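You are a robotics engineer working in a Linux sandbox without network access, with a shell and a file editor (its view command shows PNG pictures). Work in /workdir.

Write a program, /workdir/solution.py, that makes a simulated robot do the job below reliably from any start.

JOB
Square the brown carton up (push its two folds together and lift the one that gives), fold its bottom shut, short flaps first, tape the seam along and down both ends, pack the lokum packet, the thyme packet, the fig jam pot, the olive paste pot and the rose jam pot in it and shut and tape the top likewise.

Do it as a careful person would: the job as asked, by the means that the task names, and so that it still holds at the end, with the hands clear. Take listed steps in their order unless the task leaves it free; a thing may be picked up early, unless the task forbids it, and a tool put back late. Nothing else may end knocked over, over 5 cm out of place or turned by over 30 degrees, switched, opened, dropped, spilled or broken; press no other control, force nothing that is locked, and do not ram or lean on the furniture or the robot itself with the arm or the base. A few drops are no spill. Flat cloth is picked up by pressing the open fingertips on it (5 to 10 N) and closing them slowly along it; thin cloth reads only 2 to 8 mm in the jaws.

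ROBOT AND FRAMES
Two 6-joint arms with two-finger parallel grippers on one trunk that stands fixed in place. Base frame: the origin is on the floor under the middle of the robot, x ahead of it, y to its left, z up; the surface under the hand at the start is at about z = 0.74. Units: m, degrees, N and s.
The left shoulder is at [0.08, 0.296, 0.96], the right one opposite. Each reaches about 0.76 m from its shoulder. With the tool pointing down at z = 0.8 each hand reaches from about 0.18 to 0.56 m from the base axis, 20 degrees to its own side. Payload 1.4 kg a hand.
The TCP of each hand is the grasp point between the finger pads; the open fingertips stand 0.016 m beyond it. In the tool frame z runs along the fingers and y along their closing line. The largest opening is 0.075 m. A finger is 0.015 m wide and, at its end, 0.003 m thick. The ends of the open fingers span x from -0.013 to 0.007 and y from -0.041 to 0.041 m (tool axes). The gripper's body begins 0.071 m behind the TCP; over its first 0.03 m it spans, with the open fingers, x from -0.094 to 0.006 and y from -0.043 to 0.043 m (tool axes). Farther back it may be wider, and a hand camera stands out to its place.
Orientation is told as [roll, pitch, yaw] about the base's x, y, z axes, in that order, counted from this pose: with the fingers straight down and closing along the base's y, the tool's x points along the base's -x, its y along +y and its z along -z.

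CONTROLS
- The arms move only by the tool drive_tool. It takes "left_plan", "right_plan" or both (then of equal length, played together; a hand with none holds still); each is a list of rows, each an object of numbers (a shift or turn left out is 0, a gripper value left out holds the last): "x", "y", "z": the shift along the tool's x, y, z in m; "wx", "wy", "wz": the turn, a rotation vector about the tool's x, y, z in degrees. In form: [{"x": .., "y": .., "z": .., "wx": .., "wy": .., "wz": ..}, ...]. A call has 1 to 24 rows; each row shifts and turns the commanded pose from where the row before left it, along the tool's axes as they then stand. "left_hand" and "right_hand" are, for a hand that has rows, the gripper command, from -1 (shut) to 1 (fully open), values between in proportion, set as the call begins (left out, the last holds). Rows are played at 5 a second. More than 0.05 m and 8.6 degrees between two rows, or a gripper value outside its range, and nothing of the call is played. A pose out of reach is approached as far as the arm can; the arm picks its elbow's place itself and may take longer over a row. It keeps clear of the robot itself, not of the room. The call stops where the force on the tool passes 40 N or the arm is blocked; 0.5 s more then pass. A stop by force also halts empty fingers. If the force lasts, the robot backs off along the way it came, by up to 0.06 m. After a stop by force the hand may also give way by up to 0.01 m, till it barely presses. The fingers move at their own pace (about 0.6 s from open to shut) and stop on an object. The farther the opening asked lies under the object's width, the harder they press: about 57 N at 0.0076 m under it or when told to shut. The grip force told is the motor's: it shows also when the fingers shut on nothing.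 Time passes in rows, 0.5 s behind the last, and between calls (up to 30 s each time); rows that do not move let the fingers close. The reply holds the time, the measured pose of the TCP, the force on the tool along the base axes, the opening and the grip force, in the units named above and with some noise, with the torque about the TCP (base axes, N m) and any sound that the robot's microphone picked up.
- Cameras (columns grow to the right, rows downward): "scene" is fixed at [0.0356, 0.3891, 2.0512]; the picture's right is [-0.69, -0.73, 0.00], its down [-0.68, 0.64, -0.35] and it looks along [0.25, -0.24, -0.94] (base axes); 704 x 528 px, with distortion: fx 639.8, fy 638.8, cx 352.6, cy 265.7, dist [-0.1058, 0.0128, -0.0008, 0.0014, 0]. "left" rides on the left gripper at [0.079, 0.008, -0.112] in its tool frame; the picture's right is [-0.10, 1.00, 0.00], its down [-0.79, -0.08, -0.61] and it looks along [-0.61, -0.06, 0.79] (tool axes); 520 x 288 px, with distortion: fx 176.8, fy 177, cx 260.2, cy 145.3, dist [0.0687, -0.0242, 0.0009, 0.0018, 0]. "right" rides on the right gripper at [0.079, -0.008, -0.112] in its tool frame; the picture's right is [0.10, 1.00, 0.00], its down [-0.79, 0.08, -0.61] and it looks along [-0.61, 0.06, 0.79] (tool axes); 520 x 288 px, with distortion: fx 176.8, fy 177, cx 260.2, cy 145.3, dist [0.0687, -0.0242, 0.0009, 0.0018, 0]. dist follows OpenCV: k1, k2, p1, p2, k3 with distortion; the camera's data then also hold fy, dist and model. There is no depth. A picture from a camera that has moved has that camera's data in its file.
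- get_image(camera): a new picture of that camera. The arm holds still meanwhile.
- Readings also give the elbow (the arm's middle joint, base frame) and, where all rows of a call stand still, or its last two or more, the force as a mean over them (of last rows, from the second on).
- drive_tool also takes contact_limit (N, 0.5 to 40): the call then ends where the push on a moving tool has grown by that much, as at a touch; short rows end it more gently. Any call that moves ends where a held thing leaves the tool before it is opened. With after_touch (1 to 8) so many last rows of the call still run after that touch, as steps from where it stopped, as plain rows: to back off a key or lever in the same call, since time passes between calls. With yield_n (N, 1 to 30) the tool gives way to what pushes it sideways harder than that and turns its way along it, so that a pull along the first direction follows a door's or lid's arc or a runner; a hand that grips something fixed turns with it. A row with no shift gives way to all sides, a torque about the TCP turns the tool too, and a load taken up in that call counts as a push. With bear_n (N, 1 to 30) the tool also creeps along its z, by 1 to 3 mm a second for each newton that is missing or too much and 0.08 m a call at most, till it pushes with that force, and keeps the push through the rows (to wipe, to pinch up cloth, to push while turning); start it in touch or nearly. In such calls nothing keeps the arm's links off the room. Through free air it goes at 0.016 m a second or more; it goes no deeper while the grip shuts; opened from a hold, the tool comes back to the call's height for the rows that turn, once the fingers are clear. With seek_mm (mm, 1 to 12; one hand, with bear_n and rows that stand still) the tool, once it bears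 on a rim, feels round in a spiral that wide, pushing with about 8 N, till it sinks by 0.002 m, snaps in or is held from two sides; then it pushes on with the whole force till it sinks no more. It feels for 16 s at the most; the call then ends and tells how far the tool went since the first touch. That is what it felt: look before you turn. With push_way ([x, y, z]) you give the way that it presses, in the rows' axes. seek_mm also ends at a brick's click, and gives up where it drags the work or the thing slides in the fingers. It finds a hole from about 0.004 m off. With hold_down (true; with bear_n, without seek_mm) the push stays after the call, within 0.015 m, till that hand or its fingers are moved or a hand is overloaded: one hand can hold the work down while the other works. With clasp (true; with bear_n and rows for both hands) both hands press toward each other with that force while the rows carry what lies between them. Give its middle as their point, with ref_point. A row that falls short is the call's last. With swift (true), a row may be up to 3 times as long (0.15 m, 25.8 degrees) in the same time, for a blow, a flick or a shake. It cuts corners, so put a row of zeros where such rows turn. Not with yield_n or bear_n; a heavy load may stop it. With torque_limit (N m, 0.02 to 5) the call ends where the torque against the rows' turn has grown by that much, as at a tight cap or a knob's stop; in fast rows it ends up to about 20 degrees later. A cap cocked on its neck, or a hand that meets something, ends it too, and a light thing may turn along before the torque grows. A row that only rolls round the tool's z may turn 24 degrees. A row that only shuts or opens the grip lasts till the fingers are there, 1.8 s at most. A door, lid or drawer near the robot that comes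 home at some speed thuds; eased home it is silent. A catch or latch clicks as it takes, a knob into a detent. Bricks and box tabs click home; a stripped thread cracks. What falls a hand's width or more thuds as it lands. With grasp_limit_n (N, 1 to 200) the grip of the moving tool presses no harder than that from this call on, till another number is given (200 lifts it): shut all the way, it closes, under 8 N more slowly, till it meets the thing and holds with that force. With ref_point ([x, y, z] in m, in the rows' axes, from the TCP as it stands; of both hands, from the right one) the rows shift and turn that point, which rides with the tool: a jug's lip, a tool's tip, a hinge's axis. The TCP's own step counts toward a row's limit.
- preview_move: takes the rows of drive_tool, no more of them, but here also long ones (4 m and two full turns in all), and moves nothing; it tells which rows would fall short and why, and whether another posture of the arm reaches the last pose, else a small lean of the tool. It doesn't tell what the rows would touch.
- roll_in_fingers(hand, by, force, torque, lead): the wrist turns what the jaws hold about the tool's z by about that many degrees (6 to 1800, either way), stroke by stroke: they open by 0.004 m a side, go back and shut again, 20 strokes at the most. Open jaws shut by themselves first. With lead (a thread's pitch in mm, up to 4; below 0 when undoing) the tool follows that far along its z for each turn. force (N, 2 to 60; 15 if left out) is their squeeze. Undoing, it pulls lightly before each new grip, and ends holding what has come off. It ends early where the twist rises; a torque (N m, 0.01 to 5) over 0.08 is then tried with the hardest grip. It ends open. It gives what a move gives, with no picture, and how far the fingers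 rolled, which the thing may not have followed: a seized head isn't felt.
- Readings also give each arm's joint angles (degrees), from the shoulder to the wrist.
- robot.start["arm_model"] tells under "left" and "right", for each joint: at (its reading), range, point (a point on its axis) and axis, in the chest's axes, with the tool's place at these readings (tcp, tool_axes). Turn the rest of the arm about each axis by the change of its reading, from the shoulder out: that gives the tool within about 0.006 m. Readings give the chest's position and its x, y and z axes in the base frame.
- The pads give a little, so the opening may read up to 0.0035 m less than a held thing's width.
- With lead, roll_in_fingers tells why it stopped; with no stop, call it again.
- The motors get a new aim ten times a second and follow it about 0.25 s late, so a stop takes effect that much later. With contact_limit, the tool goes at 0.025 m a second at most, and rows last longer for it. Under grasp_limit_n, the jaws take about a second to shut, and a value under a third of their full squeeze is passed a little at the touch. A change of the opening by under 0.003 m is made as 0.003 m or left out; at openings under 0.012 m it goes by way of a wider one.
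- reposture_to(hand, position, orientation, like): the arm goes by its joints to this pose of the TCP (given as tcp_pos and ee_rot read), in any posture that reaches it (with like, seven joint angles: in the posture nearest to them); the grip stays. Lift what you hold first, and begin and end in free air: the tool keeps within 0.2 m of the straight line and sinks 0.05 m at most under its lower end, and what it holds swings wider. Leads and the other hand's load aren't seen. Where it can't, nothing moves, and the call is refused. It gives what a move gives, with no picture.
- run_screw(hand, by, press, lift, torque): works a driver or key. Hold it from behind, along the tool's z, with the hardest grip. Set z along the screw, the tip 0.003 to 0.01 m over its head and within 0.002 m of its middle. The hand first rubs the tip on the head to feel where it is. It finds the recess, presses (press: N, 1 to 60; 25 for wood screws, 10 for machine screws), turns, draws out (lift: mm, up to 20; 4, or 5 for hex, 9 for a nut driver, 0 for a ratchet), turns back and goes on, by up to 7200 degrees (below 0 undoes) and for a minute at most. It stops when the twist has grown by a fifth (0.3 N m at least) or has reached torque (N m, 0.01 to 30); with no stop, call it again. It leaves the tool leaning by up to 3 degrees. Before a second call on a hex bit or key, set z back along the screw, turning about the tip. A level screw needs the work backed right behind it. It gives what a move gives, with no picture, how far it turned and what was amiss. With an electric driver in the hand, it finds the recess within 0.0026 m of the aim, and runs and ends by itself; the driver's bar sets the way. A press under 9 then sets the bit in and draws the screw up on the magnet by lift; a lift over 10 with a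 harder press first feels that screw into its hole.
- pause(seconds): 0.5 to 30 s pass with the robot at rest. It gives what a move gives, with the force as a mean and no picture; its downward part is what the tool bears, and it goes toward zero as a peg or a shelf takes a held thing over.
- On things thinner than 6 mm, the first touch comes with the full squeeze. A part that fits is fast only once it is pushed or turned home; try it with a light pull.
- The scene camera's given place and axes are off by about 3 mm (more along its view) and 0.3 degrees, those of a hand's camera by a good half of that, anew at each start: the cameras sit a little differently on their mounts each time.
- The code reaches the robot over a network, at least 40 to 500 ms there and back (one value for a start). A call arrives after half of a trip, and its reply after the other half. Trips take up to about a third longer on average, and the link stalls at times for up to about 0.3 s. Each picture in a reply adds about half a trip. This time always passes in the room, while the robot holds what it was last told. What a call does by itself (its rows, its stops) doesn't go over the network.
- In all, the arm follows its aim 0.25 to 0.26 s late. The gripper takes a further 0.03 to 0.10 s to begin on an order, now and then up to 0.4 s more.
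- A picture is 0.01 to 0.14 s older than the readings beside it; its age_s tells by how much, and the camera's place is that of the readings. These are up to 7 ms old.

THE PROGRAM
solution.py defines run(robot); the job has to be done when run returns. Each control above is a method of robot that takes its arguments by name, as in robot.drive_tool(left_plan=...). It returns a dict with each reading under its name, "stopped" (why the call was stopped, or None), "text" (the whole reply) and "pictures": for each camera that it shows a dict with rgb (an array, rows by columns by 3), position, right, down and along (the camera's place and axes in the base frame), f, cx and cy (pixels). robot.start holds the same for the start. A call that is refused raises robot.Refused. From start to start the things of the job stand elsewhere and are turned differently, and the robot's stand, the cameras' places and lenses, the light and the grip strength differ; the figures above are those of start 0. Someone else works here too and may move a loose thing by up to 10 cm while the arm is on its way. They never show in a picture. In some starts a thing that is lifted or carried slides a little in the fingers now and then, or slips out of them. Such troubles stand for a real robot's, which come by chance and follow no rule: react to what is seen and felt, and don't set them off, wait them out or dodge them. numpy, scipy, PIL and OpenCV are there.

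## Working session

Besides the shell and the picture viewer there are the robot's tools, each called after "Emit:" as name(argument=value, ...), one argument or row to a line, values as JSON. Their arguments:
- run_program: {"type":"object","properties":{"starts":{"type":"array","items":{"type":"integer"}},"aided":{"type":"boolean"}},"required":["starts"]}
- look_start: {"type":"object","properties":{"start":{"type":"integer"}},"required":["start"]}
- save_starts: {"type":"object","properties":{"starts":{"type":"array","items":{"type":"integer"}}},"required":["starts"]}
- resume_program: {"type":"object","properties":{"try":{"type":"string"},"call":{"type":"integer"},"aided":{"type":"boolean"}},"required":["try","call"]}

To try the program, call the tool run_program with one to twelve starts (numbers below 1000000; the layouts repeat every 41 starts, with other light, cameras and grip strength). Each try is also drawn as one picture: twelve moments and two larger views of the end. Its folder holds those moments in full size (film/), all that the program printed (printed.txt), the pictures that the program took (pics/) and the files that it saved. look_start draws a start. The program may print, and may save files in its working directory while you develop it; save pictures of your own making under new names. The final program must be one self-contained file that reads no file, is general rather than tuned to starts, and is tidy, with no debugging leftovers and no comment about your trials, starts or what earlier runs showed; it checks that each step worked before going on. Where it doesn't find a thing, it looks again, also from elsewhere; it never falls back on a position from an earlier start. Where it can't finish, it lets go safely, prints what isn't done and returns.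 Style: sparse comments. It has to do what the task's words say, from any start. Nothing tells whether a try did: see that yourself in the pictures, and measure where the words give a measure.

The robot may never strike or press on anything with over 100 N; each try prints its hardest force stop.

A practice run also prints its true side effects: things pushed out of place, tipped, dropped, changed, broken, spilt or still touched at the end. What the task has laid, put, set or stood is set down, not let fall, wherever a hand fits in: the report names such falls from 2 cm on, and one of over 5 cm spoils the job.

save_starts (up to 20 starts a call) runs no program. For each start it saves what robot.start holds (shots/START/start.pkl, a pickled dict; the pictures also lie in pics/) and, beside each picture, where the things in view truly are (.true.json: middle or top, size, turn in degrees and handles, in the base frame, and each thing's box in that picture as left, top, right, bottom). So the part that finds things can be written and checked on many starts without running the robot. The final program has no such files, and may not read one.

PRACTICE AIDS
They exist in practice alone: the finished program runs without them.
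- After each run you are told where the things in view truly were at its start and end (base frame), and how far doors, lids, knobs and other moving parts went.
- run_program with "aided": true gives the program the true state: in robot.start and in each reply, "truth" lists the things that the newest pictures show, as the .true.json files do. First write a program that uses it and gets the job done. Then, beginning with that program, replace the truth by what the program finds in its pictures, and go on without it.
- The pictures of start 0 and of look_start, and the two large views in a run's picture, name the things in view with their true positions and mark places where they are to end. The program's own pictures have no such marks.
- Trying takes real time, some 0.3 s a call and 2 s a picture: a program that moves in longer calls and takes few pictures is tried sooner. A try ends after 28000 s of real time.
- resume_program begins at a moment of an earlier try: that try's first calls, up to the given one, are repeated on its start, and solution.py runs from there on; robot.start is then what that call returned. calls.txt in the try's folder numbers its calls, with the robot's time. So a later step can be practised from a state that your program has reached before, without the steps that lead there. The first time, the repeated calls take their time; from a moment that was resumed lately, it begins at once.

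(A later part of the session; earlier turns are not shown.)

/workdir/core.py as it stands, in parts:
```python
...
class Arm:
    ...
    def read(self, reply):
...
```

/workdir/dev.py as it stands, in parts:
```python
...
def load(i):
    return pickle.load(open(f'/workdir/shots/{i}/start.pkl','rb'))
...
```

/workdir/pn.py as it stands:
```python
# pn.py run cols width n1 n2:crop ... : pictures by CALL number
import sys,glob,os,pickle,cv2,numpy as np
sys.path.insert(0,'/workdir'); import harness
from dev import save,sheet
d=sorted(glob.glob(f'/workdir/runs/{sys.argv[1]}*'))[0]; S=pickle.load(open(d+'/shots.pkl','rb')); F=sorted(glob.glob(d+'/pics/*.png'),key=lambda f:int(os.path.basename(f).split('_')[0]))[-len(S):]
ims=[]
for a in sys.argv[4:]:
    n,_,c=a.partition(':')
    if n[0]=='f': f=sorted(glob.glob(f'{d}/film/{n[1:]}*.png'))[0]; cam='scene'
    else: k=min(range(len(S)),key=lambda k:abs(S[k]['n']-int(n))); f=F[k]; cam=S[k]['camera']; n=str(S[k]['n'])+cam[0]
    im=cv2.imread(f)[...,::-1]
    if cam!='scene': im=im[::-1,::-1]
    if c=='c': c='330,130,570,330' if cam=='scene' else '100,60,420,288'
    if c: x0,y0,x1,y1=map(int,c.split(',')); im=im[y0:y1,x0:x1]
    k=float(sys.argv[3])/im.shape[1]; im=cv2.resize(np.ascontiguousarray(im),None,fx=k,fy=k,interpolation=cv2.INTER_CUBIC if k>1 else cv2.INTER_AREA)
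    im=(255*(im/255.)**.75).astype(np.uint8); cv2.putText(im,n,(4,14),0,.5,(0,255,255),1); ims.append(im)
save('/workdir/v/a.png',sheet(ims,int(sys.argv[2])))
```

View /workdir/v/a.png

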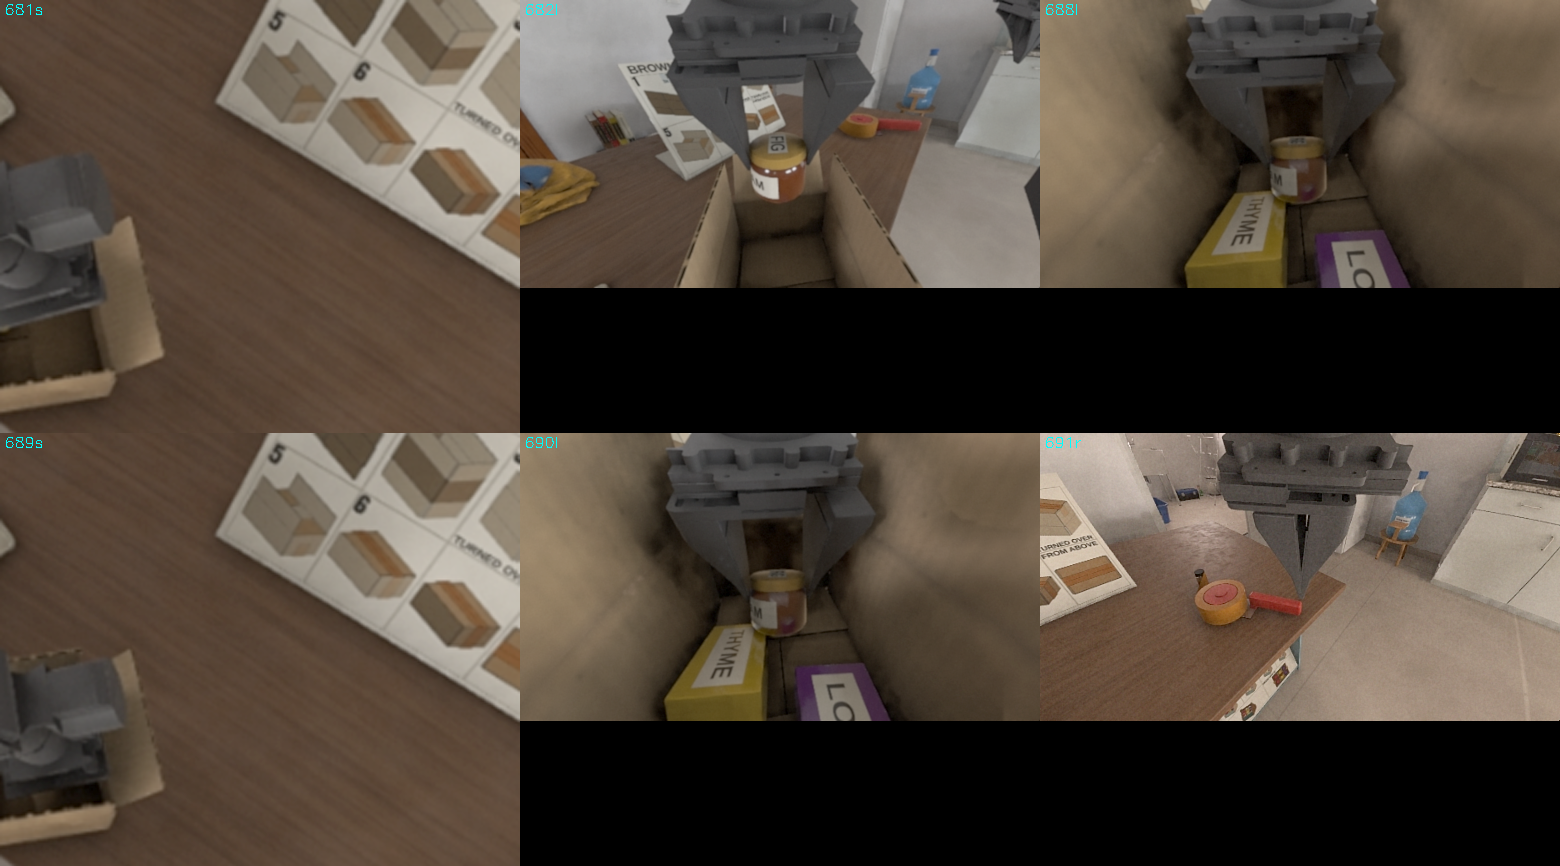

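```bash
cd /workdir && sed -n 1,75p harness.py | cut -c1-220; python - <<'EOF'
import pickle,sys
sys.path.insert(0,'/workdir'); import harness
S=pickle.load(open('/workdir/runs/085_start96/shots.pkl','rb'))
print(S[-1].keys())
for s in S:
    if 548<s['n']<690:
        T=s.get('truth') or []
        T=T if isinstance(T,list) else list(T.values())
        o=[(t['name'][:12],t.get('centre'),t.get('yaw')) for t in T if t['name'] in('thyme packet','brown carton')]
        print(s['n'],s['camera'],o)
EOF
```

```text
import sys, resource, pickle, glob, time, traceback, re, os
from steps import *
np.set_printoptions(precision=3,suppress=True,linewidth=200)
class Tap:
    """counts calls, logs stops and sounds, keeps the truth"""
    def __init__(s,r): s.r=r; s.n=0; s.start=r.start; s.Refused=r.Refused; s.truth={}; s.t=0; s.note(r.start)
    def note(s,out):
        s.t=out.get('time',s.t)
        for t in out.get('truth',[]): s.truth[t['name']]=dict(t,n=s.n)
    def __getattr__(s,k):
        if k.startswith('__'): raise AttributeError(k)
        f=getattr(s.r,k)
        def g(**a):
            try: out=f(**a)
            except s.Refused as e: log('REFUSED',k,str(e)[:200]); raise
            s.n+=1; s.note(out)
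            if s.__dict__.get('job') and k=='drive_tool':
                for h in s.job.taken: log('  w',h[0],out[h+'_gripper_width'],out[h+'_grip_force'],mm(out[h+'_tcp_pos']),len(a.get(h+'_plan',[])))
            if out.get('stopped'): log('  STOP',out['stopped'][:130])
            ex=[l for l in out.get('text','').split('\n') if l and not l.startswith(('time','left_','right_','chest','left joints','right joints','truth','stopped','stops so','picture','scene','left:','right:'))]
            if ex and k!='get_image': log('  TXT',' | '.join(ex)[:200],*([sys.modules['devjob'].cmd_gap(s.job)] if 'other arm' in ex[0] and s.__dict__.get('job') else []))
            return out
        return g
TAP=[None]
def log(*a):
    with open('log.txt','a') as f: print(f'#{TAP[0].n}',*a,file=f)
def mm(v): return np.round(np.asarray(v)*1000).astype(int).tolist()
def xyw(x): return None if x is None else '(%.0f %.0f %.1f)'%tuple(np.asarray(x)*V(1000,1000,1))
SHOTS=[]; SEES=[]; VIEWS=[]
_view=Eyes.view
def view(self,camera,picture=None):
    v=_view(self,camera,picture); tap=TAP[0]
    if tap:
        if len(VIEWS)<40: VIEWS.append(v)
        v.n=tap.n; SHOTS.append(dict(n=tap.n,camera=camera,pose=v.pose,joints=v.joints,wood=dict(self.wood),f=v.f,centre=v.centre,lens=v.lens,
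            balls=np.vstack([arm_balls(a,a.joints,hand_balls(a.width)) for a in self.rig.arms.values()]),truth={k:t for k,t in tap.truth.items() if t['n']==tap.n}))
    return v
Eyes.view=view
def load_views(run,ns=None):
    d=sorted(glob.glob(f'/workdir/runs/{run}*'))[0]; out=[]
    S=pickle.load(open(d+'/shots.pkl','rb')); F=sorted(glob.glob(d+'/pics/*.png'),key=lambda f:int(os.path.basename(f).split('_')[0]))[-len(S):]
    for s,f in zip(S,F):
        assert s['camera'] in f,(s['n'],f)
        if ns is not None and s['n'] not in ns: continue
        rgb=cv2.imread(f)[...,::-1].copy()
        v=View(s['camera'],dict(rgb=rgb,f=s['f'][0],fy=s['f'][1],cx=s['centre'][0],cy=s['centre'][1],dist=s['lens']),s['pose'],s['balls'],s['wood']); v.joints,v.n,v.truth=s['joints'],s['n'],s['truth']; out.append(v)
    return out
def checkpoint(job,name):
    tap=job.robot; job.robot=job.rig.robot=None; reply,job.rig.reply=job.rig.reply,None; lk,job.lookouts=job.lookouts,None
    pickle.dump((job,tap.n,tap.truth),open(f'state_{name}.pkl','wb')); job.robot=job.rig.robot=tap; job.rig.reply=reply; job.lookouts=lk
    log(f'== {name} t={tap.t:.0f} cpu={time.process_time():.0f} real={time.time()-T0:.0f} rss={resource.getrusage(0).ru_maxrss//1024}')
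def restore(run,name):
    return pickle.load(open(sorted(glob.glob(f'/workdir/runs/{run}*'))[0]+f'/state_{name}.pkl','rb'))
T0=time.time()
def begin(robot,cls,resume=None):
    tap=TAP[0]=Tap(robot)
    if not resume: return cls(tap)
    job,tap.n,tap.truth=restore(*resume); job.__class__=cls; job.robot=job.rig.robot=tap; job.rig.reply=robot.start
    job.lookouts={hand:lookouts(hand,job.eyes.mounts[hand]) for hand in SIDE}
    return job
def finish(): pickle.dump(SHOTS,open('shots.pkl','wb')); pickle.dump(SEES,open('sees.pkl','wb'))
def guarded(f):
    try: f()
    except Exception as e: log('EXC',traceback.format_exc()[-900:]); print('EXC',repr(e)[:100])
    finish()
dict_keys(['n', 'camera', 'pose', 'joints', 'wood', 'f', 'centre', 'lens', 'balls', 'truth'])
551 left [('brown carton', [0.319, -0.062, 0.792], 137.0), ('thyme packet', [0.373, 0.031, 0.767], 136.0)]
554 left [('brown carton', [0.319, -0.062, 0.792], 137.0), ('thyme packet', [0.374, 0.032, 0.763], 135.0)]
557 scene [('brown carton', [0.319, -0.062, 0.792], 137.0), ('thyme packet', [0.374, 0.032, 0.763], 135.0)]
558 left [('brown carton', [0.319, -0.062, 0.792], 137.0), ('thyme packet', [0.374, 0.032, 0.763], 135.0)]
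567 scene [('brown carton', [0.319, -0.062, 0.792], 137.0), ('thyme packet', [0.374, 0.032, 0.763], 135.0)]
568 left [('brown carton', [0.319, -0.062, 0.792], 137.0), ('thyme packet', [0.374, 0.032, 0.763], 135.0)]
569 scene [('brown carton', [0.319, -0.062, 0.792], 137.0), ('thyme packet', [0.374, 0.032, 0.763], 135.0)]
570 left [('brown carton', [0.319, -0.062, 0.792], 137.0), ('thyme packet', [0.374, 0.032, 0.763], 135.0)]
571 right [('brown carton', [0.319, -0.062, 0.792], 137.0), ('thyme packet', [0.374, 0.032, 0.763], 135.0)]
585 scene [('brown carton', [0.319, -0.062, 0.792], 137.0), ('thyme packet', [0.374, 0.032, 0.763], 135.0)]
586 left [('brown carton', [0.319, -0.062, 0.792], 137.0), ('thyme packet', [0.374, 0.032, 0.763], 135.0)]
589 left [('brown carton', [0.319, -0.062, 0.792], 137.0), ('thyme packet', [0.374, 0.032, 0.763], 135.0)]
591 left [('brown carton', [0.319, -0.062, 0.792], 137.0), ('thyme packet', [0.374, 0.032, 0.763], 135.0)]
592 scene [('brown carton', [0.319, -0.062, 0.792], 137.0), ('thyme packet', [0.374, 0.032, 0.763], 135.0)]
594 left [('brown carton', [0.319, -0.062, 0.792], 137.0), ('thyme packet', [0.374, 0.032, 0.763], 135.0)]
596 left [('brown carton', [0.319, -0.062, 0.792], 137.0), ('thyme packet', [0.374, 0.032, 0.763], 135.0)]
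599 scene [('brown carton', [0.319, -0.062, 0.792], 137.0), ('thyme packet', [0.374, 0.032, 0.763], 135.0)]
600 left [('brown carton', [0.319, -0.062, 0.792], 137.0), ('thyme packet', [0.374, 0.032, 0.763], 135.0)]
601 right [('brown carton', [0.319, -0.062, 0.792], 137.0), ('thyme packet', [0.374, 0.032, 0.763], 135.0)]
612 scene [('brown carton', [0.342, -0.085, 0.792], 135.0), ('thyme packet', [0.399, 0.008, 0.763], 134.0)]
613 left [('brown carton', [0.342, -0.085, 0.792], 135.0), ('thyme packet', [0.399, 0.008, 0.763], 134.0)]
616 scene [('brown carton', [0.342, -0.085, 0.792], 135.0), ('thyme packet', [0.399, 0.008, 0.763], 134.0)]
617 left [('brown carton', [0.342, -0.085, 0.792], 135.0), ('thyme packet', [0.399, 0.008, 0.763], 134.0)]
625 scene [('brown carton', [0.342, -0.085, 0.792], 135.0), ('thyme packet', [0.399, 0.008, 0.763], 134.0)]
626 left [('brown carton', [0.342, -0.085, 0.792], 135.0), ('thyme packet', [0.399, 0.008, 0.763], 134.0)]
627 right [('brown carton', [0.342, -0.085, 0.792], 135.0), ('thyme packet', [0.399, 0.008, 0.763], 134.0)]
635 scene [('brown carton', [0.342, -0.085, 0.792], 135.0), ('thyme packet', [0.399, 0.008, 0.763], 134.0)]
636 left [('brown carton', [0.342, -0.085, 0.792], 135.0), ('thyme packet', [0.399, 0.008, 0.763], 134.0)]
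639 left [('brown carton', [0.342, -0.085, 0.792], 135.0), ('thyme packet', [0.399, 0.008, 0.763], 134.0)]
641 left [('brown carton', [0.342, -0.085, 0.792], 135.0), ('thyme packet', [0.399, 0.008, 0.763], 134.0)]
642 scene [('brown carton', [0.342, -0.085, 0.792], 135.0), ('thyme packet', [0.399, 0.008, 0.763], 134.0)]
644 left [('brown carton', [0.342, -0.085, 0.792], 135.0), ('thyme packet', [0.399, 0.008, 0.763], 134.0)]
646 left [('brown carton', [0.342, -0.085, 0.792], 135.0), ('thyme packet', [0.399, 0.008, 0.763], 134.0)]
649 scene [('brown carton', [0.342, -0.085, 0.792], 135.0), ('thyme packet', [0.399, 0.008, 0.763], 134.0)]
650 left [('brown carton', [0.342, -0.085, 0.792], 135.0), ('thyme packet', [0.399, 0.008, 0.763], 134.0)]
659 scene [('brown carton', [0.342, -0.085, 0.792], 135.0), ('thyme packet', [0.399, 0.008, 0.763], 134.0)]
660 left [('brown carton', [0.342, -0.085, 0.792], 135.0), ('thyme packet', [0.399, 0.008, 0.763], 134.0)]
664 left [('brown carton', [0.339, -0.084, 0.792], 135.0), ('thyme packet', [0.398, 0.008, 0.763], 133.0)]
667 left [('brown carton', [0.339, -0.084, 0.792], 135.0), ('thyme packet', [0.398, 0.008, 0.763], 133.0)]
670 scene [('brown carton', [0.339, -0.084, 0.792], 135.0), ('thyme packet', [0.398, 0.008, 0.763], 133.0)]
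671 left [('brown carton', [0.339, -0.084, 0.792], 135.0), ('thyme packet', [0.398, 0.008, 0.763], 133.0)]
681 scene [('brown carton', [0.339, -0.084, 0.792], 135.0), ('thyme packet', [0.398, 0.008, 0.763], 133.0)]
682 left [('brown carton', [0.339, -0.084, 0.792], 135.0), ('thyme packet', [0.398, 0.008, 0.763], 133.0)]
688 left [('brown carton', [0.339, -0.084, 0.792], 135.0), ('thyme packet', [0.404, 0.002, 0.773], 133.0)]
689 scene [('brown carton', [0.339, -0.084, 0.792], 135.0), ('thyme packet', [0.404, 0.002, 0.773], 133.0)]
```

```bash
cd /workdir && grep -h RETRY runs/07[5-9]*/log.txt runs/08*/log.txt | sed 's/^#[0-9]* RETRY //; s/ [a-z_]*:[0-9].*//' | sort | uniq -c | sort -rn
```

```text
     25 what the hand held has slipped out
     18 the tape does not lie right
     17 dropped on purpose
     14 the left hand cannot get there
      7 the arm has no way there
      5 the tray does not get to its place
      5 the olive paste pot is not to be seen
      4 the thing does not stay in its place
      4 the right hand cannot get there
      4 the right arm is stopped on its way
      4 the lokum packet is not to be taken
      4 the front long flap does not bend
      4 the fig jam pot is not to be taken
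      4 the fallen rose jam pot is not to be set upright
      4 the carton is not as expected
      3 the rose jam pot is not to be seen
      3 the left arm finds no free way
      3 the fallen fig jam pot is not to be set upright
      3 'thyme packet'
      2 the carton is not in its place for packing
      2 the carton does not get to its place
      1 the thyme packet is not to be taken
      1 the thyme packet does not get to the floor of the carton
      1 the tape gun has slid in the fingers
      1 the roller does not find the near wall
      1 the fig jam pot is not to be seen
      1 the fig jam pot does not get to the floor of the carton
      1 the fallen olive paste pot is not to be set upright
      1     return log('RETRY',w[1],'/'.join(f'{f.name}:{f.lineno}' for f in traceback.extract_tb(w[1].__traceback__)[1:]),cs(true_carton(s,s.carton,s.robot.n-2)),[(k,mm(t['centre']),t.get('yaw'),t.get('tilt')) for k,t in s.robot.truth.items() if k.endswith(tuple(v[0] for v in s.taken.values())) and 'centre' in t])
```

```bash
cd /workdir && cat > t/k1.py <<'EOF'
import pickle,sys,glob,re
sys.path.insert(0,'/workdir'); from harness import *
for d in sorted(glob.glob('/workdir/runs/08[0-9]*')+glob.glob('/workdir/runs/07[5-7]*')):
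    try: L=open(d+'/log.txt').read().split('\n')
    except: continue
    out=[]; prev=None; names=[]
    for l in L:
        m=re.match(r'#\d+ see (pack_good|fold_top_shorts) s\((\S+) (\S+) (\S+)\) \d+ (\S+)',l)
        if m:
            p=V(*map(float,m.groups()[1:4]))
            if prev is not None and names: out.append(f"{names[-1]}{(rz(-prev[2])@(p-prev))[:2].round().astype(int).tolist()}".replace(' ',''))
            if prev is None: out.append(m.group(5).split(',')[3])
            prev=p; names=[]
        m=re.match(r'#\d+ note put (\w)',l)
        if m: names.append(m.group(1))
    if out: print(d[-11:],*out)
EOF
python t/k1.py; sed -n '/#537 opt/,/#554/p' runs/085_start96/log.txt; python pn.py 085_start96 3 520 546:250,130,490,330 547 551 554 557:250,130,490,330
```

```text
/075_start0 -38 t[0,0] l[-5,7] f[0,0] r[4,-2] o[-1,0]
075_start14 1 t[0,0] l[-3,3] f[-2,1] r[4,-7] o[3,-7]
/075_start2 -37
/075_start6 -42 t[3,0] l[0,0] f[0,0] r[4,-1] o[0,0]
/075_start8 -40 t[-4,0] l[0,0] f[0,0] r[4,0] o[-2,-1]
076_start17 -39 t[0,0] l[0,0] f[1,1] r[3,-1] o[0,0]
/076_start2 -39 t[0,1] l[0,0] f[0,0] r[1,-1] o[-3,0]
/076_start8 -39 t[-1,1] l[0,0] f[0,0] r[4,-1] o[-3,-1]
077_start11 -40 t[0,0] l[0,0] f[0,0] r[3,0] o[-3,0]
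077_start15 -37 t[0,0] l[-3,0] f[0,0] r[1,0] o[-3,0]
077_start21 -38 t[2,1] l[-2,5] f[0,0] r[3,-1] o[-1,0]
/077_start3 -38 t[0,0]
/077_start5 -37 t[0,0] l[0,0] f[0,0] r[3,0] o[-4,-1]
/077_start8 -41 t[0,0] l[0,0] f[0,0] r[4,0] o[-2,-1]
/077_start9 -18 t[-1,2] l[-4,2] f[0,0] r[0,0] o[-3,-1]
080_start51 -40 t[-3,-2] l[0,0] f[0,0] r[5,-2] o[-1,0]
080_start53 -38 t[0,0] l[0,0] f[0,0] r[-1,-3] o[-4,-1]
080_start54 -38 t[0,5] l[1,0] f[-3,-7] r[2,-1] o[-3,0]
080_start57 -38 t[1,2] l[0,0] f[-1,-7] r[1,0] o[0,0]
080_start59 -40 t[0,0] l[-1,-11] r[2,5] o[-1,-1]
080_start60 -39 t[1,1] l[0,0] f[-2,-4] o[-3,0]
080_start63 -40 t[0,0] l[1,1] f[0,-3] r[4,-1] o[-3,-1]
81_start102 -39 t[0,0] l[0,0] f[0,0] r[3,0] o[-3,0]
081_start23 -37 t[0,0] l[0,0] f[0,0] r[3,-1] o[-3,0]
081_start24 -37 t[1,1] l[-1,0] f[0,0] r[3,-1] o[0,0]
081_start25 -41 t[0,1] l[0,0] f[0,0] r[2,-1] o[-1,0]
081_start26 -40 t[0,0] l[-1,1] f[0,0] r[2,-1] o[-4,-1]
081_start27 -39 t[-1,0] l[-1,2] f[0,0] r[4,-1] o[-3,0]
081_start44 -38 t[1,1] l[-2,1] f[0,0] r[3,0] o[-2,-1]
081_start94 -38 t[0,0] l[-1,1] f[0,0] r[2,-1] o[-1,0]
083_start28 -39 t[0,0] l[0,0] f[0,0] r[0,0] o[-4,-1]
083_start29 -38 t[0,0] l[0,0] f[0,0] r[3,-1] o[-1,0]
083_start30 -37 t[0,0] l[0,0] f[0,0] r[1,0] o[-1,0]
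083_start31 -39 t[0,4] l[0,0] f[0,0] r[4,0] o[-2,-1]
083_start33 -40 t[0,0] l[0,0] f[0,0] r[4,0] o[-1,-1]
083_start35 -38 t[0,0] l[1,0] f[0,0] r[4,-1] o[0,0]
083_start36 -37 t[0,0] l[0,0] f[0,0] r[0,0] o[-4,0]
84_start100 -40 t[0,0] l[0,0] f[0,0] r[1,1] o[-2,-1]
84_start101 -39 t[0,0] l[-2,1] f[0,0] r[0,0] o[0,0]
084_start32 -36 t[0,0] l[1,1] f[-1,-1] r[2,-1] o[-1,0]
084_start37 -39 t[0,0] l[-2,3] f[0,0] r[2,-1] o[-1,0]
084_start38 -39
084_start39 -42 t[0,0] l[-1,1] f[0,0] r[2,-1] o[-2,1]
084_start55 -38 t[0,0] l[-2,1] f[0,0] r[4,-1] o[-4,-1]
084_start76 -37 t[1,0] l[-1,0] f[0,0] r[5,0] o[-1,0]
85_start143 -39 t[0,1] l[0,0] f[0,0] r[2,-1] o[0,0]
085_start48 -39 t[0,0] l[0,0] f[0,0] r[2,-1] o[-3,0]
085_start50 -40 t[0,0] l[0,0] f[0,0] r[3,-1] o[-1,0]
085_start64 -41 t[0,0] l[-4,3] f[0,0] r[2,-1] o[-2,-1]
085_start79 -40 t[1,1] l[0,0] f[0,0] r[4,0] o[-1,0]
085_start85 -39 t[0,0] l[-1,1] f[0,0] r[-1,-3] o[-2,1]
085_start96 -37 t[-1,35] l[-1,1]
#537 opt pack_good [180, 0]
#544   w l 0.0434 10.8 [483, 274, 831] 4
#545   w l 0.0429 9.0 [412, -50, 971] 24
#547 see pack_good s(391 -31 44.2) 93 -1,-37,1,-37 err [3, 4] [1. 0.]  
#548   w l 0.0429 8.9 [378, 12, 839] 11
#549   w l 0.0429 8.6 [378, 12, 839] 2
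#550   w l 0.0434 9.9 [387, 7, 789] 7
#551 note put thyme packet [26, 56, 27] 10 tip [29, 25, 37]
#554 note left thyme packet [28, 56, 23] 5 tip [-1, -30, 215]
```

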